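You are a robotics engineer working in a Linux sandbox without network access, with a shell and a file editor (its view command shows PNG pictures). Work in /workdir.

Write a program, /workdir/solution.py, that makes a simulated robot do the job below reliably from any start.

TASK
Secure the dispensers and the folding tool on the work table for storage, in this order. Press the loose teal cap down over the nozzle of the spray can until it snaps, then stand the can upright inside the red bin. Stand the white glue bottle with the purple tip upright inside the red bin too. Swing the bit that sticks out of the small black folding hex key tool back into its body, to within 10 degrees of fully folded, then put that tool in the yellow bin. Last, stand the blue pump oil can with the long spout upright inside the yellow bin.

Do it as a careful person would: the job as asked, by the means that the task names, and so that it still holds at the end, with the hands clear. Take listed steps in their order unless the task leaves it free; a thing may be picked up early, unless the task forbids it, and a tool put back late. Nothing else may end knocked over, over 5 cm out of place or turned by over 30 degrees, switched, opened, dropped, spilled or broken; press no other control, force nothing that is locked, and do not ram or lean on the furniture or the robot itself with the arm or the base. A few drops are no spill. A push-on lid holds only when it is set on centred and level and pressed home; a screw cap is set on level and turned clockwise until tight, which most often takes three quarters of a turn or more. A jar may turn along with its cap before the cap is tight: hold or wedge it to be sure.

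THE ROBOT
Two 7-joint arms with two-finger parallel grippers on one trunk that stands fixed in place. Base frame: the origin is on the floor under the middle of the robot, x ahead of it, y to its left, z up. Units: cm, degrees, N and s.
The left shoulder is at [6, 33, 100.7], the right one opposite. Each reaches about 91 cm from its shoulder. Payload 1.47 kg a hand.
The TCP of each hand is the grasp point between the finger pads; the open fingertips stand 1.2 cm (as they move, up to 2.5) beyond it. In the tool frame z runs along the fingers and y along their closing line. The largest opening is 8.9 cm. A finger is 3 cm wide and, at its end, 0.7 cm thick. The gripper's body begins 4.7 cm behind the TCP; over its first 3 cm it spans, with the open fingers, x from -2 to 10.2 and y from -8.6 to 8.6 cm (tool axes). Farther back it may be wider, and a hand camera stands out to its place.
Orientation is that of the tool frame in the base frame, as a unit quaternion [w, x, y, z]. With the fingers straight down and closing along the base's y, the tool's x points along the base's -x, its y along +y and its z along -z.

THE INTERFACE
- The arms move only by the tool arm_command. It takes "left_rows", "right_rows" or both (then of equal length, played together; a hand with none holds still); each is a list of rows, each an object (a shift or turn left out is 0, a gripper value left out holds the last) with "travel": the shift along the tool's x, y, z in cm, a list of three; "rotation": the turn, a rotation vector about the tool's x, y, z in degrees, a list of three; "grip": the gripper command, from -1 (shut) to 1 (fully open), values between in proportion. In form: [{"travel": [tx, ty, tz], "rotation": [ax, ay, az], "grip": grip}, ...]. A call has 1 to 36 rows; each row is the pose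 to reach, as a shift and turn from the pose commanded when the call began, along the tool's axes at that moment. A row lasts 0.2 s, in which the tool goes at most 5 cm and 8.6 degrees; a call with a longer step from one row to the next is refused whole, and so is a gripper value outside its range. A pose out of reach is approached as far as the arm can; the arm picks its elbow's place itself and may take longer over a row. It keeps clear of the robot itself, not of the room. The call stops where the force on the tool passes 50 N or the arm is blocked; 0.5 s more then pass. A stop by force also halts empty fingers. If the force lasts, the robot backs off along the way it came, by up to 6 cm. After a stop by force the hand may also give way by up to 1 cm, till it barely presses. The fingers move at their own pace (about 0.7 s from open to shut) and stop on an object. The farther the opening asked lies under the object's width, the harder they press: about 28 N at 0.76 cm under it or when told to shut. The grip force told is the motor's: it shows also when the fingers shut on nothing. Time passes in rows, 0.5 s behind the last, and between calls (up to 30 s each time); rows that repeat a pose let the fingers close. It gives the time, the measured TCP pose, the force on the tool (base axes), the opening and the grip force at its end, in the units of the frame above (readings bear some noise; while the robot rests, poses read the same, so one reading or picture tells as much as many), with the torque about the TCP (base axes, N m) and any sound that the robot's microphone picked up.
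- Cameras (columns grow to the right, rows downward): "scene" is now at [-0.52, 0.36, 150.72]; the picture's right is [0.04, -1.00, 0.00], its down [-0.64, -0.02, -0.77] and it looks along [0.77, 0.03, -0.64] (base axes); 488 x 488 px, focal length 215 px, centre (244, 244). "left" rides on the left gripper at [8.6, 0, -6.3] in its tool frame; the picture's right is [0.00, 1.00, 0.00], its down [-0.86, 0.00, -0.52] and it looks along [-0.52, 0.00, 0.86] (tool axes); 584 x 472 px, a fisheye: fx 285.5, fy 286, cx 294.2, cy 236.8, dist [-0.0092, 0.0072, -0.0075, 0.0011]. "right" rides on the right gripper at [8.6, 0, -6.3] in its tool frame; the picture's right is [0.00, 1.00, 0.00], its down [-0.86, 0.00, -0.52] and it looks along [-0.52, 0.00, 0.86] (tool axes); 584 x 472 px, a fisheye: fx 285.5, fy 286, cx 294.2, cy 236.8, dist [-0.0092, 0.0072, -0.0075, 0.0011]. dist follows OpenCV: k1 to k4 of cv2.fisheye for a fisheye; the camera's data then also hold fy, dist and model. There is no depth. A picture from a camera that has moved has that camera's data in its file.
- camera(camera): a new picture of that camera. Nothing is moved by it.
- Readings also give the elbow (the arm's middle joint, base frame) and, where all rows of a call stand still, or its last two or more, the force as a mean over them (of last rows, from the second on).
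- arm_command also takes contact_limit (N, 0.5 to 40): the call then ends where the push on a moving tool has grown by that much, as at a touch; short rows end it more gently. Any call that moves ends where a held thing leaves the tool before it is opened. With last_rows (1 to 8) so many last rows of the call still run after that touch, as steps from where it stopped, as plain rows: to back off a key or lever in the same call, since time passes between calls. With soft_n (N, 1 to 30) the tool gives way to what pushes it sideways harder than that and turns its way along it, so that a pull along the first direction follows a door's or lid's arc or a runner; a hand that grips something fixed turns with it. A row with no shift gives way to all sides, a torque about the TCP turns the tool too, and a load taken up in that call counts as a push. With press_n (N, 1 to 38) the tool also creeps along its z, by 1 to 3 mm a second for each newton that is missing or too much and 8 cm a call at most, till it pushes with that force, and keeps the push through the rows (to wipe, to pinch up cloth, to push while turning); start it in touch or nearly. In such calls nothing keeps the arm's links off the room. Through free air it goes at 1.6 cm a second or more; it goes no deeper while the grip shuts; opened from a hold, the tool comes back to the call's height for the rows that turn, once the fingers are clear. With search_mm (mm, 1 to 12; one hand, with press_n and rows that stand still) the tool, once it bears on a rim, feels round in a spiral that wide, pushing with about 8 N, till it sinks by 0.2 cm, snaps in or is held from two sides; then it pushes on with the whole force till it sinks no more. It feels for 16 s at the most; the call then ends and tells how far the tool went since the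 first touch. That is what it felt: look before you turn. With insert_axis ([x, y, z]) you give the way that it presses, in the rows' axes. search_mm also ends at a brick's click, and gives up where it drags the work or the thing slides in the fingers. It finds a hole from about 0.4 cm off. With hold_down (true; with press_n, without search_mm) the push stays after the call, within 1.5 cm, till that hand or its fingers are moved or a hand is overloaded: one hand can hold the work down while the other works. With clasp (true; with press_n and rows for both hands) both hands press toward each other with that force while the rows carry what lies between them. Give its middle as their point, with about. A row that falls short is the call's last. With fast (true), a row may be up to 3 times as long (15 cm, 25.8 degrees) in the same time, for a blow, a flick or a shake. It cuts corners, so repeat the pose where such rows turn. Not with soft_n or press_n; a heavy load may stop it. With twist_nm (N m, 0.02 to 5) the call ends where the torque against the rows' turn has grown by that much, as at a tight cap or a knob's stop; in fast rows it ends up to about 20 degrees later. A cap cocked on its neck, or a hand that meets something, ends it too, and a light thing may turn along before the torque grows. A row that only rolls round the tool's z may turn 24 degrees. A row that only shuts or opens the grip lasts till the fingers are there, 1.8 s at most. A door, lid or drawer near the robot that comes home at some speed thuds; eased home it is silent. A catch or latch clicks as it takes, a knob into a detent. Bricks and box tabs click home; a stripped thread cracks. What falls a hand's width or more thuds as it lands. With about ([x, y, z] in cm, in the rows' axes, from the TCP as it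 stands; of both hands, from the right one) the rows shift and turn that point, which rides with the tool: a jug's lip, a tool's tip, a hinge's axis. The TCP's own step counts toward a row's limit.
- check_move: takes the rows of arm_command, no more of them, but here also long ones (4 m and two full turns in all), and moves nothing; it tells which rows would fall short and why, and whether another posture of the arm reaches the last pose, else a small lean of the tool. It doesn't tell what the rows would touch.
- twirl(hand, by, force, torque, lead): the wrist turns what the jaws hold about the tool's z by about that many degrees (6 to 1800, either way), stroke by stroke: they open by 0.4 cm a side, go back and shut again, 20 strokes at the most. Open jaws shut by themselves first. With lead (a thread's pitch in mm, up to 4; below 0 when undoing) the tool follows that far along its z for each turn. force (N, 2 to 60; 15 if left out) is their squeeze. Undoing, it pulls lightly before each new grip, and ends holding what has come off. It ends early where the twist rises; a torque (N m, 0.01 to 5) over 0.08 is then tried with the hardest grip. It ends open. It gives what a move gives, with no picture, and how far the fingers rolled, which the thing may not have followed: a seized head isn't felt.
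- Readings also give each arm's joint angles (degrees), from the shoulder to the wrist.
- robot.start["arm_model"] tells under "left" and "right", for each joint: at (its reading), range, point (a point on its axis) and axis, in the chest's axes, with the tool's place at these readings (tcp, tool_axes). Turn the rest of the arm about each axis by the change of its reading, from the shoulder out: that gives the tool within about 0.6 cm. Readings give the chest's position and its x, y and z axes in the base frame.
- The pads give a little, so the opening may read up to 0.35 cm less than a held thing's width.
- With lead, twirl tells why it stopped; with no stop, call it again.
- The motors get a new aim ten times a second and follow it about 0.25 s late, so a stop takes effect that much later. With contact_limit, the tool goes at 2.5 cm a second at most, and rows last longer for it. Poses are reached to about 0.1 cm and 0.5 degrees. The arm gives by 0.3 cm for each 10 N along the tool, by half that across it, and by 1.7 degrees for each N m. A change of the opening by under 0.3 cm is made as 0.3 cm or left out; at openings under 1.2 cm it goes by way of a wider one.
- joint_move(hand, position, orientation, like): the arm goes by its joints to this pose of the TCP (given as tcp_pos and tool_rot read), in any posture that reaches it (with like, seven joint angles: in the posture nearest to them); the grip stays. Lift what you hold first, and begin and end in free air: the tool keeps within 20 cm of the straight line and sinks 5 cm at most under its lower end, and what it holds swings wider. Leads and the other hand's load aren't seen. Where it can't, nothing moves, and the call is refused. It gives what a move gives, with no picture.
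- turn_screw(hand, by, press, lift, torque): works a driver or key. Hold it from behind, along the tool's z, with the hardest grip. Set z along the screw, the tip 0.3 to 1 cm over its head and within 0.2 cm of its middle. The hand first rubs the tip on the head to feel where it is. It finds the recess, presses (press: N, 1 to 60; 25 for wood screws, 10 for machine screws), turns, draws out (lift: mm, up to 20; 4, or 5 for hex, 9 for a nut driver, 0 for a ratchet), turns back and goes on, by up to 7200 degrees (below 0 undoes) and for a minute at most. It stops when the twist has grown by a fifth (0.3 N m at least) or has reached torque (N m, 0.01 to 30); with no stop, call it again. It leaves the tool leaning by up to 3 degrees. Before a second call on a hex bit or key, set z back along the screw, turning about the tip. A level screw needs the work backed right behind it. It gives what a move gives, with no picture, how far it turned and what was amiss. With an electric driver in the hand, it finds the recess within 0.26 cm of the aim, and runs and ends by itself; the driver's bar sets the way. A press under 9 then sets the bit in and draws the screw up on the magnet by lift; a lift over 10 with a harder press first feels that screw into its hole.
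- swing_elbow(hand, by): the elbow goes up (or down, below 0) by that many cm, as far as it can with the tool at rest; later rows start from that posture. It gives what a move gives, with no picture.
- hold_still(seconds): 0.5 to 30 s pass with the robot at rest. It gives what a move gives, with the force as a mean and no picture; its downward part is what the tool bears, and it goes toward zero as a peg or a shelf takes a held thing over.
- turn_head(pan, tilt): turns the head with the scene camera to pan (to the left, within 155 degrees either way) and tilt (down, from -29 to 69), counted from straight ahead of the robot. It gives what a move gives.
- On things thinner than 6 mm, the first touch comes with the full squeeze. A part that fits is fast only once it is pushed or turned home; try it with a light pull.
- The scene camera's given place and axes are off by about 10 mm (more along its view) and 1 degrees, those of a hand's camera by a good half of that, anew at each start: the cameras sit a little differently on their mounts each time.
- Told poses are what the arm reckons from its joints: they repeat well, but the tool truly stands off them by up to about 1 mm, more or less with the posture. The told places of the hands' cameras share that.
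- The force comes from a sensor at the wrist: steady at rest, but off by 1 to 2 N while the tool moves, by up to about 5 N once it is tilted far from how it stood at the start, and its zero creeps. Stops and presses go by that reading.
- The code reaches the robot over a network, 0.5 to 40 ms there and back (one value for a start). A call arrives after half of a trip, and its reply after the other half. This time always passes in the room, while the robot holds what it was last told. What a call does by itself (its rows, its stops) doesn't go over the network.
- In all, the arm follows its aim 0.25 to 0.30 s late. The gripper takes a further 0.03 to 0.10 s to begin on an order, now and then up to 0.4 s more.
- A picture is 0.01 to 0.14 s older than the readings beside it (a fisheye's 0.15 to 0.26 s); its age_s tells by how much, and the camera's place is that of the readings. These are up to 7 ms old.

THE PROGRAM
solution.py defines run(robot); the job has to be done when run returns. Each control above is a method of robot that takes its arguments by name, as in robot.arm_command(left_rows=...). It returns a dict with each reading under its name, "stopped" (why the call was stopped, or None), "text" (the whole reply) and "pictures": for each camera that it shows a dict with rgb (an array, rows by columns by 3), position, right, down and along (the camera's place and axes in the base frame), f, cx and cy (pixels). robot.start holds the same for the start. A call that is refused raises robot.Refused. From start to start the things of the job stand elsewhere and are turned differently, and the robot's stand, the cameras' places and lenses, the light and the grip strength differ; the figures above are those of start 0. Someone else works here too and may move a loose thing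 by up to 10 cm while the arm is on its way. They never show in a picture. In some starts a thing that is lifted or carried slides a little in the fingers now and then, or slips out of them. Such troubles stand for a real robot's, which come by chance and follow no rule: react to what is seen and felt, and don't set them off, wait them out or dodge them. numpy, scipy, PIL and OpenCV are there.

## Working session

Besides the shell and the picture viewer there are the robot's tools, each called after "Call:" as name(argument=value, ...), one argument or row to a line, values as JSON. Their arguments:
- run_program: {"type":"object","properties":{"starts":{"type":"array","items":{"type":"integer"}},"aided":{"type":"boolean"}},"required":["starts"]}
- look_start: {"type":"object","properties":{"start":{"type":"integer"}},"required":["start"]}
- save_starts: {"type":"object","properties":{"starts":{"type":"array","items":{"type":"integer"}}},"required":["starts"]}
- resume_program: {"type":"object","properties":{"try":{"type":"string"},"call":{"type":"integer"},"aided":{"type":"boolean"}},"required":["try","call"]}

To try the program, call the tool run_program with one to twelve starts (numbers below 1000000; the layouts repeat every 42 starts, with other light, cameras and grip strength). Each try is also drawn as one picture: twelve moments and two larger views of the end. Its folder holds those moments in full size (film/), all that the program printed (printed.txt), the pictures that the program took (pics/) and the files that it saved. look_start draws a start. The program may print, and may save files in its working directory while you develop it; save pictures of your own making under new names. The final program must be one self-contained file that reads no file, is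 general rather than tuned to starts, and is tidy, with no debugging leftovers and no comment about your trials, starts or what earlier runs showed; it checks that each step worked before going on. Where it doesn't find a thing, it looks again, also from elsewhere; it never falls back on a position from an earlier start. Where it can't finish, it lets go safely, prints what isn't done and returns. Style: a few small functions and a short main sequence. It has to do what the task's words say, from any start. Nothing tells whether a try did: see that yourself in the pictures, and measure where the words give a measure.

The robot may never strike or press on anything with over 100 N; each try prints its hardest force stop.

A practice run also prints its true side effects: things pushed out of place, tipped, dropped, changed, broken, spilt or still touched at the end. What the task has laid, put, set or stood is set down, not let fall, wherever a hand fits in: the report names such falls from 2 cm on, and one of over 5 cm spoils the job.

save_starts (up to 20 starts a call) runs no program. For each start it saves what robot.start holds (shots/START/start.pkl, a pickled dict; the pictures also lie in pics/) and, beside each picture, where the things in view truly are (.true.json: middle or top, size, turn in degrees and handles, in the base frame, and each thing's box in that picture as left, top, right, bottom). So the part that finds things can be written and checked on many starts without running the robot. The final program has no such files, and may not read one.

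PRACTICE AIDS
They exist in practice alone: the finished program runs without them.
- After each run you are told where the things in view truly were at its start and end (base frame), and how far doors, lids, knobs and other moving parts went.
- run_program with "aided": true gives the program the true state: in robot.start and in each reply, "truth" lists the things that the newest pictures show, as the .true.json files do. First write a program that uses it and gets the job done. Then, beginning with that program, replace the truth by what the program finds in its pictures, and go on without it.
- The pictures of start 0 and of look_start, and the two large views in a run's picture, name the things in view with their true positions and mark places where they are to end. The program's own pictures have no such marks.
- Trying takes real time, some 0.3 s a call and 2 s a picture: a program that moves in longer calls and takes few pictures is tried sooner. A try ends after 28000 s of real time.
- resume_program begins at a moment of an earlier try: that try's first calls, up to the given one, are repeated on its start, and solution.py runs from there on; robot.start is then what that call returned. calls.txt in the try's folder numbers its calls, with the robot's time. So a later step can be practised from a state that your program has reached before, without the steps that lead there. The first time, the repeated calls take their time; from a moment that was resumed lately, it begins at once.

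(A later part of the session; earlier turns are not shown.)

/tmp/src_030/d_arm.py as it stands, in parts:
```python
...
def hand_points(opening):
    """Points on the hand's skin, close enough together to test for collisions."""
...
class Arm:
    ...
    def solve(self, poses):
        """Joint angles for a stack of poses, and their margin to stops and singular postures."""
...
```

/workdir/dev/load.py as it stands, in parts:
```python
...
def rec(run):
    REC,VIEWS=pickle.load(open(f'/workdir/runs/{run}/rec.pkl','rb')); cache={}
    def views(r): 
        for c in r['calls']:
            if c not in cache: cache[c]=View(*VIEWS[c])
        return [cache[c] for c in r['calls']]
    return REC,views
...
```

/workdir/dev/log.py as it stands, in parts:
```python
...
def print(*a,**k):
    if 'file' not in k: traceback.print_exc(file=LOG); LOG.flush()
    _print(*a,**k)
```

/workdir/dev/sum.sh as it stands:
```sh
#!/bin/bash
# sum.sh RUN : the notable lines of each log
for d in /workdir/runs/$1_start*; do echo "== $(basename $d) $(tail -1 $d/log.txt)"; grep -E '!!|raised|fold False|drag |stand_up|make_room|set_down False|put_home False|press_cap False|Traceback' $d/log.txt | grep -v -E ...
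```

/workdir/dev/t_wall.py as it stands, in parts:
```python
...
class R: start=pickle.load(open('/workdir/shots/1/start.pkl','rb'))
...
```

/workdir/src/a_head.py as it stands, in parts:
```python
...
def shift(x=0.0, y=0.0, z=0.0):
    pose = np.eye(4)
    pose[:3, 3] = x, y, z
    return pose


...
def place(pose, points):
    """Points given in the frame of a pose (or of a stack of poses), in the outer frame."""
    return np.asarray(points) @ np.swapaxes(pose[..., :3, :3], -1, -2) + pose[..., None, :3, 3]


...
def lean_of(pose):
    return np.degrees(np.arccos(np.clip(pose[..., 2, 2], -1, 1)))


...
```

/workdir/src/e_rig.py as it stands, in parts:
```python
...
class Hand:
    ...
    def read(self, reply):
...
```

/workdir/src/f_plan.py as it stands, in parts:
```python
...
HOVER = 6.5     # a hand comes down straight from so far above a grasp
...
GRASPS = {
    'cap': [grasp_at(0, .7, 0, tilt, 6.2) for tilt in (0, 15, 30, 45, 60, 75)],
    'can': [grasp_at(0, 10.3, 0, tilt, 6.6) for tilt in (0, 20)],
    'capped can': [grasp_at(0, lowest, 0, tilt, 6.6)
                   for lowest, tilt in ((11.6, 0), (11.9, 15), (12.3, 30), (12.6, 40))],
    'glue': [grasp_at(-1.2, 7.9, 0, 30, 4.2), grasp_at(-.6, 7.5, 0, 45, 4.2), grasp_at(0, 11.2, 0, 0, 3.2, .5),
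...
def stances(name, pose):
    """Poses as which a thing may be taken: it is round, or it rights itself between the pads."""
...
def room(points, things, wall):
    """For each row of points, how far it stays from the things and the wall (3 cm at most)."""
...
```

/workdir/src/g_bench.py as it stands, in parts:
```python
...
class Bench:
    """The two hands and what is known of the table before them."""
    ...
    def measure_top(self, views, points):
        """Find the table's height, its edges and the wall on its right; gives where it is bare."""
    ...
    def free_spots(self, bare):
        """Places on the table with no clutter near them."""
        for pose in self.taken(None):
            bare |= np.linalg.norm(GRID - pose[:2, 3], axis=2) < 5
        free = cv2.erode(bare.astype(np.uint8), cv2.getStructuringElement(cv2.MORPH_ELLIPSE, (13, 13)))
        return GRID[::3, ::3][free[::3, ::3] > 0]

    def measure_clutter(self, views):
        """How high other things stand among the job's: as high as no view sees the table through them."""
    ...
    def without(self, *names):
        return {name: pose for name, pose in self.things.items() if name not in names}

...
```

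Call:
run_program(
  starts=[169,175,179,180,181,183,184,185],
  aided=true,
)

```text
start 169: the program ran to its end; ended at 432 s after 277 calls; force stops 0; side effects: none; picture: runs/054_start169/film.png
truly, at the start (base frame, cm): contact cleaner can middle [52.3, 4.5, 79.6], turned 19.0 degrees; parts bin top [55.5, -14.3, 71.9], turned 98.0 degrees; glue bottle middle [50.0, -35.5, 80.2], turned -84.0 degrees; folding hex key tool middle [65.1, 10.7, 72.6], turned -23.0 degrees; parts bin middle [55.6, 39.3, 77.7], turned 123.0 degrees; oil can middle [52.4, -55.2, 80.8], turned 89.0 degrees; parts bin top [55.6, 39.3, 71.9], turned 123.0 degrees; lid middle [52.0, 18.0, 73.8], turned 90.0 degrees; parts bin middle [55.5, -14.3, 77.7], turned 98.0 degrees
truly, at the end (base frame, cm): contact cleaner can middle [62.1, -13.4, 80.0], turned 17.0 degrees; glue bottle middle [53.3, -14.8, 80.6], turned -67.0 degrees; fold-out cross-head bit middle [59.4, 42.1, 73.1], turned to 0.1 degrees (shut 0.0, open 180.0); folding hex key tool middle [59.9, 43.4, 73.0], turned 168.0 degrees; parts bin middle [55.6, 39.3, 77.7], turned 123.0 degrees; oil can middle [50.8, 34.2, 81.2], turned 69.0 degrees; grey fan plug middle [50.0, -77.5, 93.0], turned -180.0 degrees; three millimetre hex key middle [58.5, 41.5, 73.1], turned to 0.1 degrees (shut 0.0, open 180.0)
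truly, parts that move: fold-out cross-head bit turns from 0 (shut) to 180 (open) degrees: 178 at the start, -0 to 178 on the way, 0.1 at the end; five millimetre hex key turns from 0 (shut) to 180 (open) degrees: 0 at the start, 0 to 0.1 on the way, 0.1 at the end; six millimetre hex key turns from 0 (shut) to 180 (open) degrees: 0 at the start, 0 to 0.1 on the way, 0.1 at the end; four millimetre hex key turns from 0 (shut) to 180 (open) degrees: 0 at the start, 0 to 0.1 on the way, 0.1 at the end; hand vacuum switch turns from -11 (shut) to 11 (open) degrees: -11 at the start, -11 to -11 on the way, -11 at the end; dust cup release button slides from 0 (shut) to 3 (open) mm: -0 at the start, -0 to -0 on the way, -0 at the end; fan rotor turns from 0 (shut) to 360 (open) degrees: -0 at the start, -0 to -0 on the way, -0 at the end; three millimetre hex key turns from 0 (shut) to 180 (open) degrees: 0 at the start, 0 to 0.1 on the way, 0.1 at the end

start 175: the program ran to its end; ended at 478 s after 307 calls; force stops 0; side effects: none; picture: runs/054_start175/film.png
truly, at the start (base frame, cm): contact cleaner can middle [59.6, 13.7, 79.6], turned 171.0 degrees; glue bottle middle [60.6, -30.5, 80.2], turned -170.0 degrees; folding hex key tool middle [71.2, 19.6, 72.6], turned 171.0 degrees; parts bin middle [64.9, 40.4, 77.7], turned 175.0 degrees; oil can middle [84.5, -46.5, 80.8], turned -166.0 degrees; parts bin middle [64.8, -9.0, 77.7], turned -175.0 degrees
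truly, at the end (base frame, cm): contact cleaner can middle [64.2, -2.8, 80.0], turned 152.0 degrees; parts bin top [64.8, -9.0, 71.9], turned -175.0 degrees; glue bottle middle [64.8, -10.7, 80.6], turned -130.0 degrees; fold-out cross-head bit middle [66.0, 45.1, 73.1], turned to 0.1 degrees (shut 0.0, open 180.0); folding hex key tool middle [67.3, 44.8, 73.0], turned 85.0 degrees; parts bin middle [64.9, 40.4, 77.7], turned 175.0 degrees; oil can middle [66.9, 38.7, 81.2], turned -143.0 degrees; grey fan plug middle [60.0, -72.5, 93.0], turned -180.0 degrees
truly, parts that move: fold-out cross-head bit turns from 0 (shut) to 180 (open) degrees: 178 at the start, -0 to 178 on the way, 0.1 at the end; six millimetre hex key turns from 0 (shut) to 180 (open) degrees: 0 at the start, 0 to 0.1 on the way, 0.1 at the end; five millimetre hex key turns from 0 (shut) to 180 (open) degrees: 0 at the start, 0 to 0.1 on the way, 0.1 at the end; three millimetre hex key turns from 0 (shut) to 180 (open) degrees: 0 at the start, 0 to 0.1 on the way, 0.1 at the end; four millimetre hex key turns from 0 (shut) to 180 (open) degrees: 0 at the start, 0 to 0.1 on the way, 0.1 at the end; two millimetre hex key turns from 0 (shut) to 180 (open) degrees: 0 at the start, 0 to 0.1 on the way, 0.1 at the end; hand vacuum switch turns from -11 (shut) to 11 (open) degrees: -11 at the start, -11 to -11 on the way, -11 at the end; dust cup release button slides from 0 (shut) to 3 (open) mm: -0 at the start, -0 to -0 on the way, -0 at the end

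start 179: the program ran to its end; ended at 468 s after 294 calls; force stops 0; side effects: none; picture: runs/054_start179/film.png
truly, at the start (base frame, cm): contact cleaner can middle [53.2, 5.8, 79.6], turned 15.0 degrees; parts bin top [62.3, -10.6, 71.9], turned 101.0 degrees; glue bottle middle [54.2, -33.3, 80.2], turned -119.0 degrees; folding hex key tool middle [69.1, 5.5, 72.6], turned -135.0 degrees; parts bin middle [63.5, 39.4, 77.7], turned -33.0 degrees; oil can middle [56.4, -61.0, 80.8], turned -66.0 degrees; parts bin top [63.5, 39.4, 71.9], turned -33.0 degrees; lid middle [57.0, 18.0, 73.8], turned 90.0 degrees
truly, at the end (base frame, cm): contact cleaner can middle [68.4, -9.7, 80.0], turned 16.0 degrees; glue bottle middle [59.5, -9.2, 80.6], turned -109.0 degrees; fold-out cross-head bit middle [61.3, 32.8, 73.1], turned to 0.1 degrees (shut 0.0, open 180.0); folding hex key tool middle [61.2, 34.2, 73.0], turned -168.0 degrees; parts bin middle [63.5, 39.4, 77.7], turned -33.0 degrees; oil can middle [63.9, 40.4, 81.2], turned 21.0 degrees; parts bin top [63.5, 39.4, 71.9], turned -33.0 degrees; grey fan plug middle [55.0, -77.5, 93.0], turned -180.0 degrees
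truly, parts that move: fold-out cross-head bit turns from 0 (shut) to 180 (open) degrees: 178 at the start, -0 to 178 on the way, 0.1 at the end; six millimetre hex key turns from 0 (shut) to 180 (open) degrees: 0 at the start, 0 to 0.1 on the way, 0.1 at the end; five millimetre hex key turns from 0 (shut) to 180 (open) degrees: 0 at the start, 0 to 0.1 on the way, 0.1 at the end; four millimetre hex key turns from 0 (shut) to 180 (open) degrees: 0 at the start, 0 to 0.1 on the way, 0.1 at the end; three millimetre hex key turns from 0 (shut) to 180 (open) degrees: 0 at the start, 0 to 0.1 on the way, 0.1 at the end; two millimetre hex key turns from 0 (shut) to 180 (open) degrees: 0 at the start, 0 to 0.1 on the way, 0.1 at the end; hand vacuum switch turns from -11 (shut) to 11 (open) degrees: -11 at the start, -11 to -11 on the way, -11 at the end; fan rotor turns from 0 (shut) to 360 (open) degrees: -0 at the start, -0 to -0 on the way, -0 at the end

start 180: the program ran to its end; ended at 524 s after 331 calls; force stops 0; side effects: none; picture: runs/054_start180/film.png
truly, at the start (base frame, cm): contact cleaner can middle [54.4, 14.5, 79.6], turned -79.0 degrees; parts bin top [62.7, -13.8, 71.9], turned -95.0 degrees; glue bottle middle [56.7, -31.9, 80.2], turned 138.0 degrees; folding hex key tool middle [68.1, 11.5, 72.6], turned 52.0 degrees; parts bin middle [62.4, 41.4, 77.7], turned 86.0 degrees; oil can middle [60.1, -55.8, 80.8], turned -44.0 degrees; parts bin top [62.4, 41.4, 71.9], turned 86.0 degrees; lid middle [57.0, 23.0, 73.8], turned 90.0 degrees; parts bin middle [62.7, -13.8, 77.7], turned -95.0 degrees
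truly, at the end (base frame, cm): contact cleaner can middle [56.8, -13.0, 80.0], turned -73.0 degrees; glue bottle middle [65.2, -15.9, 80.6], turned 130.0 degrees; fold-out cross-head bit middle [66.9, 41.8, 73.1], turned to 0.1 degrees (shut 0.0, open 180.0); folding hex key tool middle [67.2, 43.1, 73.0], turned 176.0 degrees; parts bin middle [62.4, 41.4, 77.7], turned 86.0 degrees; oil can middle [57.3, 44.0, 81.2], turned -51.0 degrees; parts bin top [62.4, 41.4, 71.9], turned 86.0 degrees; grey fan plug middle [55.0, -72.5, 93.0], turned -180.0 degrees; lid middle [56.8, -13.0, 87.2], turned 91.0 degrees
truly, parts that move: fold-out cross-head bit turns from 0 (shut) to 180 (open) degrees: 178 at the start, -0 to 178 on the way, 0.1 at the end; four millimetre hex key turns from 0 (shut) to 180 (open) degrees: 0 at the start, 0 to 0.1 on the way, 0.1 at the end; five millimetre hex key turns from 0 (shut) to 180 (open) degrees: 0 at the start, 0 to 0.1 on the way, 0.1 at the end; six millimetre hex key turns from 0 (shut) to 180 (open) degrees: 0 at the start, 0 to 0.1 on the way, 0.1 at the end; three millimetre hex key turns from 0 (shut) to 180 (open) degrees: 0 at the start, 0 to 0.1 on the way, 0.1 at the end; hand vacuum switch turns from -11 (shut) to 11 (open) degrees: -11 at the start, -11 to -11 on the way, -11 at the end; fan rotor turns from 0 (shut) to 360 (open) degrees: -0 at the start, -0 to -0 on the way, -0 at the end; two millimetre hex key turns from 0 (shut) to 180 (open) degrees: 0 at the start, 0 to 0.1 on the way, 0.1 at the end

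start 181: the program ran to its end; ended at 475 s after 299 calls; force stops 0; side effects: none; picture: runs/054_start181/film.png
truly, at the start (base frame, cm): contact cleaner can middle [40.5, 8.0, 79.6], turned -40.0 degrees; parts bin top [41.1, -10.9, 71.9], turned -105.0 degrees; glue bottle middle [48.0, -28.2, 80.2], turned 142.0 degrees; fold-out cross-head bit middle [45.9, 24.5, 72.5], turned to 178.0 degrees (shut 0.0, open 180.0); folding hex key tool middle [47.5, 19.5, 72.6], turned 20.0 degrees; parts bin middle [42.5, 43.1, 77.7], turned 34.0 degrees; oil can middle [57.7, -52.7, 80.8], turned -38.0 degrees; parts bin top [42.5, 43.1, 71.9], turned 34.0 degrees; parts bin middle [41.1, -10.9, 77.7], turned -105.0 degrees; spare nozzle wheel middle [49.2, -9.4, 72.4], turned -105.0 degrees; lid middle [37.0, 23.0, 73.8], turned 90.0 degrees; spare nozzle wheel middle [48.5, -14.9, 72.4], turned -105.0 degrees; five millimetre hex key middle [47.9, 17.5, 72.7], turned to 0.0 degrees (shut 0.0, open 180.0); six millimetre hex key middle [48.8, 17.8, 72.7], turned to 0.0 degrees (shut 0.0, open 180.0); hand vacuum cord middle [62.6, -12.5, 72.1]
truly, at the end (base frame, cm): contact cleaner can middle [35.2, -9.4, 80.0], turned -35.0 degrees; glue bottle middle [42.2, -13.3, 80.6], turned 166.0 degrees; fold-out cross-head bit middle [45.4, 39.4, 73.1], turned to 0.1 degrees (shut 0.0, open 180.0); folding hex key tool middle [44.9, 38.1, 73.0], turned -11.0 degrees; parts bin middle [42.5, 43.1, 77.7], turned 34.0 degrees; oil can middle [40.8, 49.6, 81.2], turned -104.0 degrees; parts bin top [42.5, 43.1, 71.9], turned 34.0 degrees; grey fan plug middle [35.0, -72.5, 93.0], turned -180.0 degrees; four millimetre hex key middle [43.6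, 36.2, 73.0], turned to 0.1 degrees (shut 0.0, open 180.0); three millimetre hex key middle [46.2, 40.0, 73.1], turned to 0.1 degrees (shut 0.0, open 180.0); five millimetre hex key middle [44.3, 36.1, 73.0], turned to 0.1 degrees (shut 0.0, open 180.0); six millimetre hex key middle [45.1, 35.9, 73.0], turned to 0.1 degrees (shut 0.0, open 180.0); lid middle [35.2, -9.4, 87.2], turned 95.0 degrees
truly, parts that move: fold-out cross-head bit turns from 0 (shut) to 180 (open) degrees: 178 at the start, -0 to 178 on the way, 0.1 at the end; five millimetre hex key turns from 0 (shut) to 180 (open) degrees: 0 at the start, 0 to 0.1 on the way, 0.1 at the end; six millimetre hex key turns from 0 (shut) to 180 (open) degrees: 0 at the start, 0 to 0.1 on the way, 0.1 at the end; hand vacuum switch turns from -11 (shut) to 11 (open) degrees: -11 at the start, -11 to -11 on the way, -11 at the end; dust cup release button slides from 0 (shut) to 3 (open) mm: -0 at the start, -0 to -0 on the way, -0 at the end; fan rotor turns from 0 (shut) to 360 (open) degrees: -0 at the start, -0 to -0 on the way, -0 at the end; four millimetre hex key turns from 0 (shut) to 180 (open) degrees: 0 at the start, 0 to 0.1 on the way, 0.1 at the end; three millimetre hex key turns from 0 (shut) to 180 (open) degrees: 0 at the start, 0 to 0.1 on the way, 0.1 at the end

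start 183: the program ran to its end; ended at 253 s after 181 calls; force stops 3, the hardest at 63 N; side effects: none; picture: runs/054_start183/film.png
truly, at the start (base frame, cm): contact cleaner can middle [63.1, 11.1, 79.6], turned -97.0 degrees; parts bin top [59.9, -6.3, 71.9], turned 120.0 degrees; glue bottle middle [53.6, -30.0, 80.2], turned 25.0 degrees; folding hex key tool middle [71.8, 16.3, 72.6], turned -29.0 degrees; parts bin middle [64.0, 45.8, 77.7], turned 5.0 degrees; oil can middle [65.4, -57.4, 80.8], turned -73.0 degrees; parts bin middle [59.9, -6.3, 77.7], turned 120.0 degrees; lid middle [57.0, 23.0, 73.8], turned 90.0 degrees
truly, at the end (base frame, cm): contact cleaner can middle [70.9, 27.0, 79.6], turned -96.0 degrees; parts bin top [59.9, -6.3, 71.9], turned 120.0 degrees; glue bottle middle [53.6, -30.0, 80.2], turned 25.0 degrees; fold-out cross-head bit middle [74.6, 20.8, 72.5], turned to 178.0 degrees (shut 0.0, open 180.0); folding hex key tool middle [71.8, 16.3, 72.6], turned -29.0 degrees; parts bin middle [64.0, 45.8, 77.7], turned 5.0 degrees; oil can middle [65.4, -57.4, 80.8], turned -73.0 degrees; parts bin top [64.0, 45.8, 71.9], turned 5.0 degrees; grey fan plug middle [55.0, -72.5, 93.0], turned -180.0 degrees
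truly, parts that move: fold-out cross-head bit turns from 0 (shut) to 180 (open) degrees: 178 at the start, 178 to 178 on the way, 178 at the end; four millimetre hex key turns from 0 (shut) to 180 (open) degrees: 0 at the start, 0 to 0 on the way, 0 at the end; five millimetre hex key turns from 0 (shut) to 180 (open) degrees: 0 at the start, 0 to 0 on the way, 0 at the end; six millimetre hex key turns from 0 (shut) to 180 (open) degrees: 0 at the start, 0 to 0 on the way, 0 at the end; fan rotor turns from 0 (shut) to 360 (open) degrees: -0 at the start, -0 to -0 on the way, -0 at the end; hand vacuum switch turns from -11 (shut) to 11 (open) degrees: -11 at the start, -11 to -11 on the way, -11 at the end; three millimetre hex key turns from 0 (shut) to 180 (open) degrees: 0 at the start, 0 to 0 on the way, 0 at the end; two millimetre hex key turns from 0 (shut) to 180 (open) degrees: 0 at the start, 0 to 0 on the way, 0 at the end
Stopped: the cap cannot be found. Not done: capping the spray can; standing the can in the red bin; standing the glue in the red bin; folding the tool and putting it in the yellow bin; standing the oil can in the yellow bin

start 184: the program ran to its end; ended at 439 s after 270 calls; force stops 0; side effects: none; picture: runs/054_start184/film.png
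truly, at the start (base frame, cm): contact cleaner can middle [59.1, 4.4, 79.6], turned 139.0 degrees; glue bottle middle [53.6, -31.6, 80.2], turned 175.0 degrees; fold-out cross-head bit middle [68.4, 18.0, 72.5], turned to 178.0 degrees (shut 0.0, open 180.0); folding hex key tool middle [68.4, 12.8, 72.6], turned 2.0 degrees; parts bin middle [60.3, 42.3, 77.7], turned 76.0 degrees; oil can middle [53.1, -56.0, 80.8], turned -167.0 degrees; parts bin top [60.3, 42.3, 71.9], turned 76.0 degrees; lid middle [52.0, 18.0, 73.8], turned 90.0 degrees; parts bin middle [58.0, -15.0, 77.7], turned -180.0 degrees
truly, at the end (base frame, cm): contact cleaner can middle [58.1, -8.8, 80.0], turned 135.0 degrees; glue bottle middle [58.0, -17.3, 80.6], turned 180.0 degrees; fold-out cross-head bit middle [64.7, 42.0, 73.1], turned to 0.1 degrees (shut 0.0, open 180.0); folding hex key tool middle [65.2, 43.2, 73.0], turned 166.0 degrees; parts bin middle [60.3, 42.3, 77.7], turned 76.0 degrees; oil can middle [59.4, 44.8, 81.2], turned -146.0 degrees; parts bin top [60.3, 42.3, 71.9], turned 76.0 degrees; grey fan plug middle [50.0, -77.5, 93.0], turned -180.0 degrees
truly, parts that move: fold-out cross-head bit turns from 0 (shut) to 180 (open) degrees: 178 at the start, -0 to 178 on the way, 0.1 at the end; five millimetre hex key turns from 0 (shut) to 180 (open) degrees: 0 at the start, 0 to 0.1 on the way, 0.1 at the end; six millimetre hex key turns from 0 (shut) to 180 (open) degrees: 0 at the start, 0 to 0.1 on the way, 0.1 at the end; four millimetre hex key turns from 0 (shut) to 180 (open) degrees: 0 at the start, 0 to 0.1 on the way, 0.1 at the end; hand vacuum switch turns from -11 (shut) to 11 (open) degrees: -11 at the start, -11 to -11 on the way, -11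 at the end; fan rotor turns from 0 (shut) to 360 (open) degrees: -0 at the start, -0 to -0 on the way, -0 at the end; three millimetre hex key turns from 0 (shut) to 180 (open) degrees: 0 at the start, 0 to 0.1 on the way, 0.1 at the end; two millimetre hex key turns from 0 (shut) to 180 (open) degrees: 0 at the start, 0 to 0.1 on the way, 0.1 at the end

start 185: the program ran to its end; ended at 115 s after 93 calls; force stops 0; side effects: none; picture: runs/054_start185/film.png
truly, at the start (base frame, cm): contact cleaner can middle [42.6, 27.3, 79.6], turned -135.0 degrees; parts bin top [33.4, 1.5, 71.9], turned 5.0 degrees; glue bottle middle [34.8, -26.3, 80.2], turned -48.0 degrees; folding hex key tool middle [69.6, 20.5, 72.6], turned -32.0 degrees; parts bin middle [36.4, 48.7, 77.7], turned 4.0 degrees; oil can middle [41.4, -43.9, 80.8], turned 161.0 degrees; parts bin top [36.4, 48.7, 71.9], turned 4.0 degrees; parts bin middle [33.4, 1.5, 77.7], turned 5.0 degrees; spare nozzle wheel middle [34.7, 9.9, 72.4], turned 5.0 degrees; spare nozzle wheel middle [29.3, 8.7, 72.4], turned 5.0 degrees; hand vacuum cord middle [57.6, -7.5, 72.1]; lid middle [32.0, 28.0, 73.8], turned 90.0 degrees; silver hand vacuum middle [68.4, -9.3, 79.7], turned 85.0 degrees
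truly, at the end (base frame, cm): contact cleaner can middle [46.1, 12.0, 79.6], turned -135.0 degrees; parts bin top [33.4, 1.5, 71.9], turned 5.0 degrees; glue bottle middle [34.8, -26.3, 80.2], turned -48.0 degrees; fold-out cross-head bit middle [72.5, 24.9, 72.5], turned to 178.0 degrees (shut 0.0, open 180.0); folding hex key tool middle [69.6, 20.5, 72.6], turned -32.0 degrees; parts bin middle [36.4, 48.7, 77.7], turned 4.0 degrees; oil can middle [41.4, -43.9, 80.8], turned 161.0 degrees; parts bin top [36.4, 48.7, 71.9], turned 4.0 degrees; grey fan plug middle [30.0, -67.5, 93.0], turned -180.0 degrees; lid middle [32.0, 28.0, 73.8], turned 90.0 degrees; fan cord middle [50.8, -54.2, 74.9]
truly, parts that move: fold-out cross-head bit turns from 0 (shut) to 180 (open) degrees: 178 at the start, 178 to 178 on the way, 178 at the end; four millimetre hex key turns from 0 (shut) to 180 (open) degrees: 0 at the start, 0 to 0 on the way, 0 at the end; five millimetre hex key turns from 0 (shut) to 180 (open) degrees: 0 at the start, 0 to 0 on the way, 0 at the end; hand vacuum switch turns from -11 (shut) to 11 (open) degrees: -11 at the start, -11 to -11 on the way, -11 at the end; dust cup release button slides from 0 (shut) to 3 (open) mm: -0 at the start, -0 to -0 on the way, -0 at the end; fan rotor turns from 0 (shut) to 360 (open) degrees: -0 at the start, -0 to -0 on the way, -0 at the end; six millimetre hex key turns from 0 (shut) to 180 (open) degrees: 0 at the start, 0 to 0 on the way, 0 at the end
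Stopped: no hand can get at the cap. Not done: capping the spray can; standing the can in the red bin; standing the glue in the red bin; folding the tool and putting it in the yellow bin; standing the oil can in the yellow bin
```

```bash
cd /workdir; grep -v "  hold" runs/054_start183/log.txt | cut -c1-170 | head -70
```

```text
[43 50s]   see red bin n10 q 0.90 [59.88 -6.32 71.48] face 0.32/0.00 yaw 30 tilt 0  err [-0.02 -0.02] 0.2 ttilt 0
[43 50s]   see yellow bin n10 q 0.95 [63.98 45.84 71.48] face 0.17/0.00 yaw -85 tilt 0  err [-0.02  0.04] 0.1 ttilt 0
[43 50s]   see oil can n10 q 0.78 [ 66.11 -60.25  71.48] face 0.90/0.00 yaw -73 tilt 0  err [-0.14 -0.08] -0.1 ttilt 0
[43 50s]   see glue n10 q 0.64 [ 53.52 -29.99  71.48] face 0.18/0.18 yaw 25 tilt 0  err [-0.08  0.01] -0.3 ttilt 0
[43 50s]   see cap n10 q 0.93 [56.91 23.08 71.48]   err [-0.09  0.08] ttilt 0
[43 50s]   see can n10 q 0.66 [63.03 11.17 71.48]   err [-0.07  0.07] ttilt 0
[43 50s]   see tool n10 q 0.91 [71.61 16.54 71.48] face 0.77/0.17 yaw 61 tilt 0 bit 0.53 keys 0.06 tbit 178.0  err [-0.19  0.24] 0.1 ttilt 1
[43 50s] height 71.48 area [ 50. 105. -65.  70.] free 319 [array([-0.55, -0.22, -0.82,  0.13, -0.32, -0.31]), array([ 0.19, -0.13,  1.29,  0.26, -0.  ,  0.54])]
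[50 64s]   see can n2 q 0.76 [63.01 11.15 71.48]  moved 0.0 err [-0.09  0.05] ttilt 0
[56 70s]   see cap n2 q 0.90 [56.88 23.09 71.48]  moved 0.0 err [-0.12  0.09] ttilt 0
[56 70s] plan cap homes left grasp [0] gap 3.0 (0s)
[61 78s]   see cap n1 q 0.55 [56.85 23.08 71.48]  moved 0.0 err [-0.15  0.08] ttilt 0
[63 83s] grab l [56.8  23.01 74.3 ] w 5.87 F [0.1 0.  0.8] q [ 11  30   0 117   0  33 131] (0s)
[64 84s] pick l [56.92 23.12 77.01] w 5.84 F [0.2 0.  0.1] q [ 11  26   0 117   0  37 131] (0s)
[64 84s] carry l [56.92 23.12 77.01] w 5.84 F [0.2 0.  0.1] q [ 11  26   0 117   0  37 131] (0s)
[66 85s]   see can n1 q 0.00 [63.01 11.15 71.48]  moved 0.0 err [-0.09  0.05] ttilt 0
[66 85s]   way cap rows 11 high 10 top 20 x 8/20/13 m 30
[67 89s] carry l [62.95 11.29 93.77] w 6.47 F [0.1 0.1 0.1] q [ 20  28   0  83   0  68 141] (0s)
[69 90s]   see can n2 q 0.77 [63.05 11.06 71.48]  moved 0.1 err [-0.05 -0.04] ttilt 0
[69 90s]   way cap rows 3 high 3 top 20 x 13/13/13 m 31
[70 91s]   !! arm_command None snap
[70 91s] carry l [63.   11.16 89.85] w 6.47 F [ 0.4 -0.3 -2.4] q [ 21  30   0  87   0  63 141] (0s)
[72 94s] set_down False l [63.02 11.19 93.67] w 6.47 F [ 0.2  0.2 -2.9] q [ 21  29   0  83   0  68 141] (0s)
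[72 94s] put_home False (1s)
[72 94s]   way cap rows 12 high 11 top 22 x 14/23/20 m 22
[73 97s]   !! arm_command stopped in row 12 (left hand): the force on the tool passed  pop
[74 98s]   way cap rows 8 high 7 top 21 x 21/21/20 m 38
[75 100s]   !! arm_command stopped in row 8 (left hand): the force on the tool passed i 
[76 101s]   way cap rows 8 high 7 top 21 x 21/21/20 m 38
[77 104s]   !! arm_command stopped in row 8 (left hand): the force on the tool passed i 
[79 106s]   let_go cap w 6.47 z 12.12 at [70.92 26.97]
[81 108s] carry raised Lost('the arm is stopped while it carries the cap')
[81 108s] set_down raised Lost('the arm is stopped while it carries the cap')
[81 108s] put_aside raised Lost('the arm is stopped while it carries the cap')
[87 115s]   see can n2 q 0.36 [46.74 -0.45 71.48]  moved 20.0 err [-24.16 -27.45] ttilt 0
[87 115s]   see fallen can n2 q 0.43 lean 34 ttilt 0 err [0.4  1.97 5.2 ]
[93 125s]   see can n4 q 0.36 [46.76 -1.09 71.48]  moved 20.3 err [-24.14 -28.09] ttilt 0
[93 125s]   see fallen can n4 q 0.60 lean 2 ttilt 0 err [-0.1   0.1   2.05]
[124 164s]   see can n10 q 0.34 [95.68 59.2  71.48]  moved 58.1 err [24.78 32.2 ] ttilt 0
[124 164s]   see fallen can n10 q 0.33 lean 123 ttilt 0 err [12.6  11.8  -5.76]
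[131 182s]   see can n2 q 0.50 [82.17 60.96 71.48]  moved 13.6 err [11.27 33.96] ttilt 0
[131 182s]   see fallen can n2 q 0.76 lean 25 ttilt 0 err [24.14 15.52 -7.8 ]
[137 191s]   see can n4 q 0.33 [94.65 43.81 71.48]  moved 4.7 err [23.75 16.81] ttilt 0
[137 191s]   see fallen can n4 q 0.54 lean 90 ttilt 0 err [13.17  4.32 -7.11]
[143 202s]   see cap n2 q 0.18 [71.49 21.68 71.48]  moved 5.3 err [ 0.59 -5.32] ttilt 0
[143 202s]   see fallen cap n2 q 0.79 lean 0 ttilt 0 err [-0.12  0.04 -0.04]
[149 209s]   see cap n4 q 0.13 [70.61 28.18 71.48]  moved 1.3 err [-0.29  1.18] ttilt 0
[149 209s]   see fallen cap n4 q 0.80 lean 1 ttilt 0 err [-0.11  0.06 -0.11]
[180 244s]   see cap n10 q 0.19 [72.09 25.62 71.48]  moved 1.7 err [ 1.19 -1.38] ttilt 0
[180 244s]   see fallen cap n10 q 0.89 lean 1 ttilt 0 err [-0.08  0.03 -0.22]
Traceback (most recent call last):
  File "solution.py", line 1723, in run
    step(bench)
    ~~~~^^^^^^^
  File "solution.py", line 1565, in cap_can
    fetch_cap(bench)
    ~~~~~~~~~^^^^^^^
  File "solution.py", line 1539, in fetch_cap
    views, pose = bench.locate('cap'), bench.things['cap']
                  ~~~~~~~~~~~~^^^^^^^
  File "solution.py", line 1112, in locate
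    raise Trouble(f'the {name} cannot be found')
<run_path>.Trouble: the cap cannot be found
[181 253s] real 441
```

```bash
cd /workdir && grep -v "  hold" runs/054_start185/log.txt | cut -c1-170 | head -32; dev/sum.sh 054 | grep -A6 "169\|175" | cut -c1-150
```

```text
[43 44s]   see red bin n10 q 0.96 [33.4   1.52 71.6 ] face 0.38/0.00 yaw -85 tilt 0  err [-0.    0.02] -0.0 ttilt 0
[43 44s]   see yellow bin n10 q 0.90 [36.44 48.85 71.6 ] face 0.13/0.00 yaw -86 tilt 0  err [0.04 0.15] -0.4 ttilt 0
[43 44s]   see oil can n10 q 0.78 [ 38.72 -42.8   71.6 ] face 0.93/0.03 yaw 161 tilt 1  err [0.06 0.16] 0.5 ttilt 0
[43 44s]   see glue n10 q 0.78 [ 34.71 -26.16  71.6 ] face 0.32/0.32 yaw 132 tilt 0  err [-0.09  0.14] 179.9 ttilt 0
[43 44s]   see cap n10 q 0.82 [31.97 28.1  71.6 ]   err [-0.03  0.1 ] ttilt 0
[43 44s]   see can n10 q 0.64 [42.61 27.43 71.6 ]   err [0.01 0.13] ttilt 0
[43 44s]   see tool n10 q 0.82 [69.55 20.84 71.6 ] face 0.32/0.16 yaw 56 tilt 0 bit 0.18 keys 0.06 tbit 178.0  err [-0.05  0.34] -1.5 ttilt 1
[43 44s] height 71.6 area [ 26.  81. -60.  70.] free 347 [array([-0.95, -0.29,  0.14, -0.54, -0.2 ,  0.03]), array([ 0.23,  0.2 , -0.75,  0.02,  0.26, -0.52])]
[50 57s]   see can n2 q 0.79 [42.55 27.36 71.6 ]  moved 0.1 err [-0.05  0.06] ttilt 0
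[56 62s]   see cap n2 q 0.69 [31.97 28.11 71.6 ]  moved 0.0 err [-0.03  0.11] ttilt 0
[56 62s]   see fallen cap n2 q 0.81 lean 16 ttilt 0 err [-0.53  0.28 -0.37]
[56 62s] plan cap homes NONE (0s)
[56 62s] plan cap onward_spots NONE (0s)
[62 69s]   see can n2 q 0.78 [42.53 27.37 71.6 ]  moved 0.0 err [-0.07  0.07] ttilt 0
[62 69s] plan can spare_spots left grasp [0] gap 3.0 (1s)
[67 77s]   see can n1 q 0.53 [42.86 27.6  71.6 ]  moved 0.4 err [0.26 0.3 ] ttilt 0
[69 82s] grab l [42.54 27.33 83.86] w 6.6 F [ 0.3 -0.5  0.4] q [  11   -7   -2  148   -1   39 -141] (0s)
[70 83s] pick l [42.47 27.44 86.68] w 6.6 F [ 0.   0.2 -2.4] q [  11  -10   -2  146   -1   44 -141] (0s)
[70 83s]   way can rows 10 high 3 top 10 x 18/23/20 m 19
[71 86s] carry l [46.04 12.01 86.59] w 6.6 F [ 0.5  0.2 -2.4] q [  20    5    7  129   -1   46 -122] (0s)
[72 89s]   let_go can w 6.6 z -0.03 at [46.07 11.99]
[74 91s] set_down True l [46.02 12.06 98.61] w 7.65 F [ 0.4 -0.1  0.7] q [  20   -4    8  118    1   66 -123] (0s)
[74 91s] put_aside  (0s)
[74 91s] make_room  (1s)
[80 98s]   see can n2 q 0.79 [46.04 12.05 71.6 ]  moved 0.0 err [-0.06  0.05] ttilt 0
[86 102s]   see cap n2 q 0.70 [31.93 28.11 71.6 ]  moved 0.0 err [-0.07  0.11] ttilt 0
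[86 102s]   see fallen cap n2 q 0.83 lean 166 ttilt 0 err [-0.63  0.3  -0.87]
[92 109s]   see cap n4 q 0.77 [31.97 28.1  71.6 ]  moved 0.1 err [-0.03  0.1 ] ttilt 0
[92 109s]   see fallen cap n4 q 0.83 lean 176 ttilt 0 err [-0.16  0.12 -0.58]
[92 109s] plan cap homes NONE (0s)
[92 109s] plan cap onward_spots NONE (0s)
[92 109s] make_room raised Trouble('no hand can get at the cap')
== 054_start169 [277 432s] real 716
== 054_start175 [307 478s] real 751
[74 103s] make_room  (1s)
[218 311s]   !! refused joint_move it found no way there; nothing moved
== 054_start179 [294 468s] real 796
[190 298s] put_home False (2s)
== 054_start180 [331 524s] real 885
[263 403s]   !! arm_command stopped in row 6 (left hand): the held thing left the tool;  
```

Call:
save_starts(
  starts=[185],
)

```text
shots/185: start.pkl, pics/000_scene.true.json, pics/000_right.true.json, pics/000_left.true.json
```

```bash
cd /workdir && grep -h "plan cap\|see cap n10\|see can n10\|height\|bin n10" runs/*_start143/log.txt runs/*_start101/log.txt runs/*_start59/log.txt | cut -c1-130 | head -24; grep -h "plan cap " runs/05[1-4]*/log.txt | awk '{print $5,$6,$8}' | sort | uniq -c
```

```text
[43 44s]   see red bin n10 q 0.95 [33.5   1.47 71.52] face 0.36/0.00 yaw -85 tilt 0  err [ 0.1  -0.03] -0.2 ttilt 0
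[43 44s]   see yellow bin n10 q 0.89 [36.41 48.86 71.52] face 0.12/0.00 yaw -87 tilt 0  err [0.01 0.16] -0.5 ttilt 0
[43 44s]   see cap n10 q 0.87 [32.01 28.08 71.52]   err [0.01 0.08] ttilt 0
[43 44s]   see can n10 q 0.69 [42.67 27.36 71.52]   err [0.07 0.06] ttilt 0
[43 44s] height 71.52 area [ 26.  81. -60.  70.] free 325 [array([-0.23,  0.52, -0.41,  0.13, -0.49, -0.49]), array([-0.48,  0.18,
[56 60s] plan cap homes NONE (0s)
[56 60s] plan cap onward_spots NONE (0s)
[86 99s] plan cap homes left grasp [2] gap 2.3 (0s)
[132 162s] plan capped can homes left grasp [0] gap 3.0 (1s)
[43 45s]   see red bin n10 q 0.96 [33.37  1.52 71.61] face 0.46/0.00 yaw -85 tilt 0  err [-0.03  0.02] -0.3 ttilt 0
[43 45s]   see yellow bin n10 q 0.91 [36.43 48.81 71.61] face 0.13/0.00 yaw -87 tilt 0  err [0.03 0.11] 0.4 ttilt 0
[43 45s]   see cap n10 q 0.86 [31.95 28.07 71.61]   err [-0.05  0.07] ttilt 0
[43 45s]   see can n10 q 0.83 [42.59 27.43 71.61]   err [-0.01  0.13] ttilt 0
[43 45s] height 71.61 area [ 25.  80. -64.  70.] free 363 [array([-0.24,  0.18, -0.93, -0.47, -0.23,  0.06]), array([-0.15,  0.12,
[62 67s] plan cap homes NONE (0s)
[62 67s] plan cap spare_spots NONE (0s)
[98 114s] plan cap homes left grasp [2] gap 2.3 (0s)
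[144 177s] plan capped can homes left grasp [0] gap 3.0 (1s)
[43 47s]   see red bin n10 q 0.97 [33.48  1.33 71.53] face 0.39/0.00 yaw -85 tilt 0  err [ 0.08 -0.17] -0.2 ttilt 0
[43 47s]   see yellow bin n10 q 0.89 [36.47 48.79 71.53] face 0.11/0.00 yaw -87 tilt 0  err [0.07 0.09] 0.5 ttilt 0
[43 47s]   see cap n10 q 0.82 [32.02 27.97 71.53]   err [ 0.02 -0.03] ttilt 0
[43 47s]   see can n10 q 0.73 [42.68 27.29 71.53]   err [ 0.08 -0.01] ttilt 0
[43 47s] height 71.53 area [ 26.  81. -65.  70.] free 354 [array([ 0.41,  0.  , -0.16,  0.33,  0.2 , -0.05]), array([-0.01,  0.43,
[56 64s] plan cap homes NONE (0s)
      6 homes NONE 
     24 homes left [0]
      5 homes left [1]
      5 homes left [2]
      4 homes left [3]
      6 onward_spots NONE 
```

```bash
cd /workdir && grep -H "plan cap homes NONE" runs/05[1-4]*/log.txt | cut -c1-60; grep "let_go can\|see can n2" runs/051_start143/log.txt | head -4 | cut -c1-120; cat > /tmp/t5.py <<'E'
__name__='x'
exec(open('/workdir/dev/t_wall.py').read())
R.start=pickle.load(open('/workdir/shots/185/start.pkl','rb'))
b=Bench(R); REC,views=rec('054_start185'); r=REC[0]; b.things={r['name']:r['pose'] for r in REC[:7]}
V=views(r); bare=b.measure_top(V,np.tile([0,0,r['height']],(5,1))); b.clutter,b.free=b.measure_clutter(V),b.free_spots(bare)
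h=b.hands[0]
for canpos in ((42.6,27.4),(46,12),(55,15)):
  b.things['can']=shift(*canpos,b.height); print('can',canpos)
  for g in GRASPS['cap']:
    ch=stances('cap',b.things['cap']); P=ch[0]@g.pose
    m=np.minimum(h.arm.solve(P)[1],h.arm.solve(shift(z=HOVER)@P)[1]); pts=place(P,hand_points(8.2))
    gaps={n:room(pts,{n:p},b.wall) for n,p in b.without('cap').items()}
    G=np.min(list(gaps.values()),0); ok=m>0
    print(round(180-lean_of(g.pose)),'reach',ok.sum(),'maxm %.0f'%m.max(),'best gap %.1f'%(G[ok].max() if ok.any() else -9),'clear',(G>.35).sum(),'best m of clear %.0f'%(m[G>.35].max() if (G>.35).any() else -99), 'lowest %.2f'%(pts[...,2].min()-b.height))
  for hh in b.hands[1:]: print(' right',[hh.arm.solve(stances('cap',b.things['cap'])[0]@g.pose)[1].max().round() for g in GRASPS['cap']])
E
python3 /tmp/t5.py
```

```text
runs/051_start143/log.txt:[56 60s] plan cap homes NONE (0s)
runs/053_start170/log.txt:[56 69s] plan cap homes NONE (0s)
runs/053_start175/log.txt:[56 67s] plan cap homes NONE (0s)
runs/054_start175/log.txt:[56 73s] plan cap homes NONE (0s)
runs/054_start185/log.txt:[56 62s] plan cap homes NONE (0s)
runs/054_start185/log.txt:[92 109s] plan cap homes NONE (0s)
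[50 56s]   see can n2 q 0.81 [42.61 27.33 71.52]  moved 0.1 err [0.01 0.03] ttilt 0
[62 67s]   see can n2 q 0.83 [42.61 27.34 71.52]  moved 0.0 err [0.01 0.04] ttilt 0
[72 86s]   let_go can w 6.61 z 0.01 at [46.01 15.03]
[80 94s]   see can n2 q 0.83 [46.01 14.99 71.52]  moved 0.0 err [ 0.01 -0.01] ttilt 0
can (42.6, 27.4)
0 reach 0 maxm -10 best gap -9.0 clear 17 best m of clear -10 lowest 1.27
15 reach 6 maxm 2 best gap -0.4 clear 7 best m of clear -9 lowest 1.25
30 reach 12 maxm 10 best gap -0.8 clear 8 best m of clear -2 lowest 1.19
45 reach 14 maxm 9 best gap 0.0 clear 5 best m of clear -16 lowest 1.10
60 reach 14 maxm 3 best gap 0.0 clear 5 best m of clear -12 lowest 0.99
75 reach 6 maxm 1 best gap 0.0 clear 6 best m of clear -5 lowest -1.02
 right [np.float64(-12.0), np.float64(-12.0), np.float64(-12.0), np.float64(-12.0), np.float64(-12.0), np.float64(-12.0)]
can (46, 12)
0 reach 0 maxm -10 best gap -9.0 clear 26 best m of clear -10 lowest 1.27
15 reach 6 maxm 2 best gap 2.7 clear 21 best m of clear 2 lowest 1.25
30 reach 12 maxm 10 best gap 2.8 clear 19 best m of clear 9 lowest 1.19
45 reach 14 maxm 9 best gap 0.0 clear 8 best m of clear -5 lowest 1.10
60 reach 14 maxm 3 best gap 0.0 clear 8 best m of clear -5 lowest 0.99
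75 reach 6 maxm 1 best gap 0.0 clear 9 best m of clear -5 lowest -1.02
 right [np.float64(-12.0), np.float64(-12.0), np.float64(-12.0), np.float64(-12.0), np.float64(-12.0), np.float64(-12.0)]
can (55, 15)
0 reach 0 maxm -10 best gap -9.0 clear 26 best m of clear -10 lowest 1.27
15 reach 6 maxm 2 best gap 2.7 clear 21 best m of clear 2 lowest 1.25
30 reach 12 maxm 10 best gap 2.8 clear 19 best m of clear 9 lowest 1.19
45 reach 14 maxm 9 best gap 1.0 clear 10 best m of clear 0 lowest 1.10
60 reach 14 maxm 3 best gap 0.0 clear 6 best m of clear -5 lowest 0.99
75 reach 6 maxm 1 best gap 0.0 clear 7 best m of clear -5 lowest -1.02
 right [np.float64(-12.0), np.float64(-12.0), np.float64(-12.0), np.float64(-12.0), np.float64(-12.0), np.float64(-12.0)]
```

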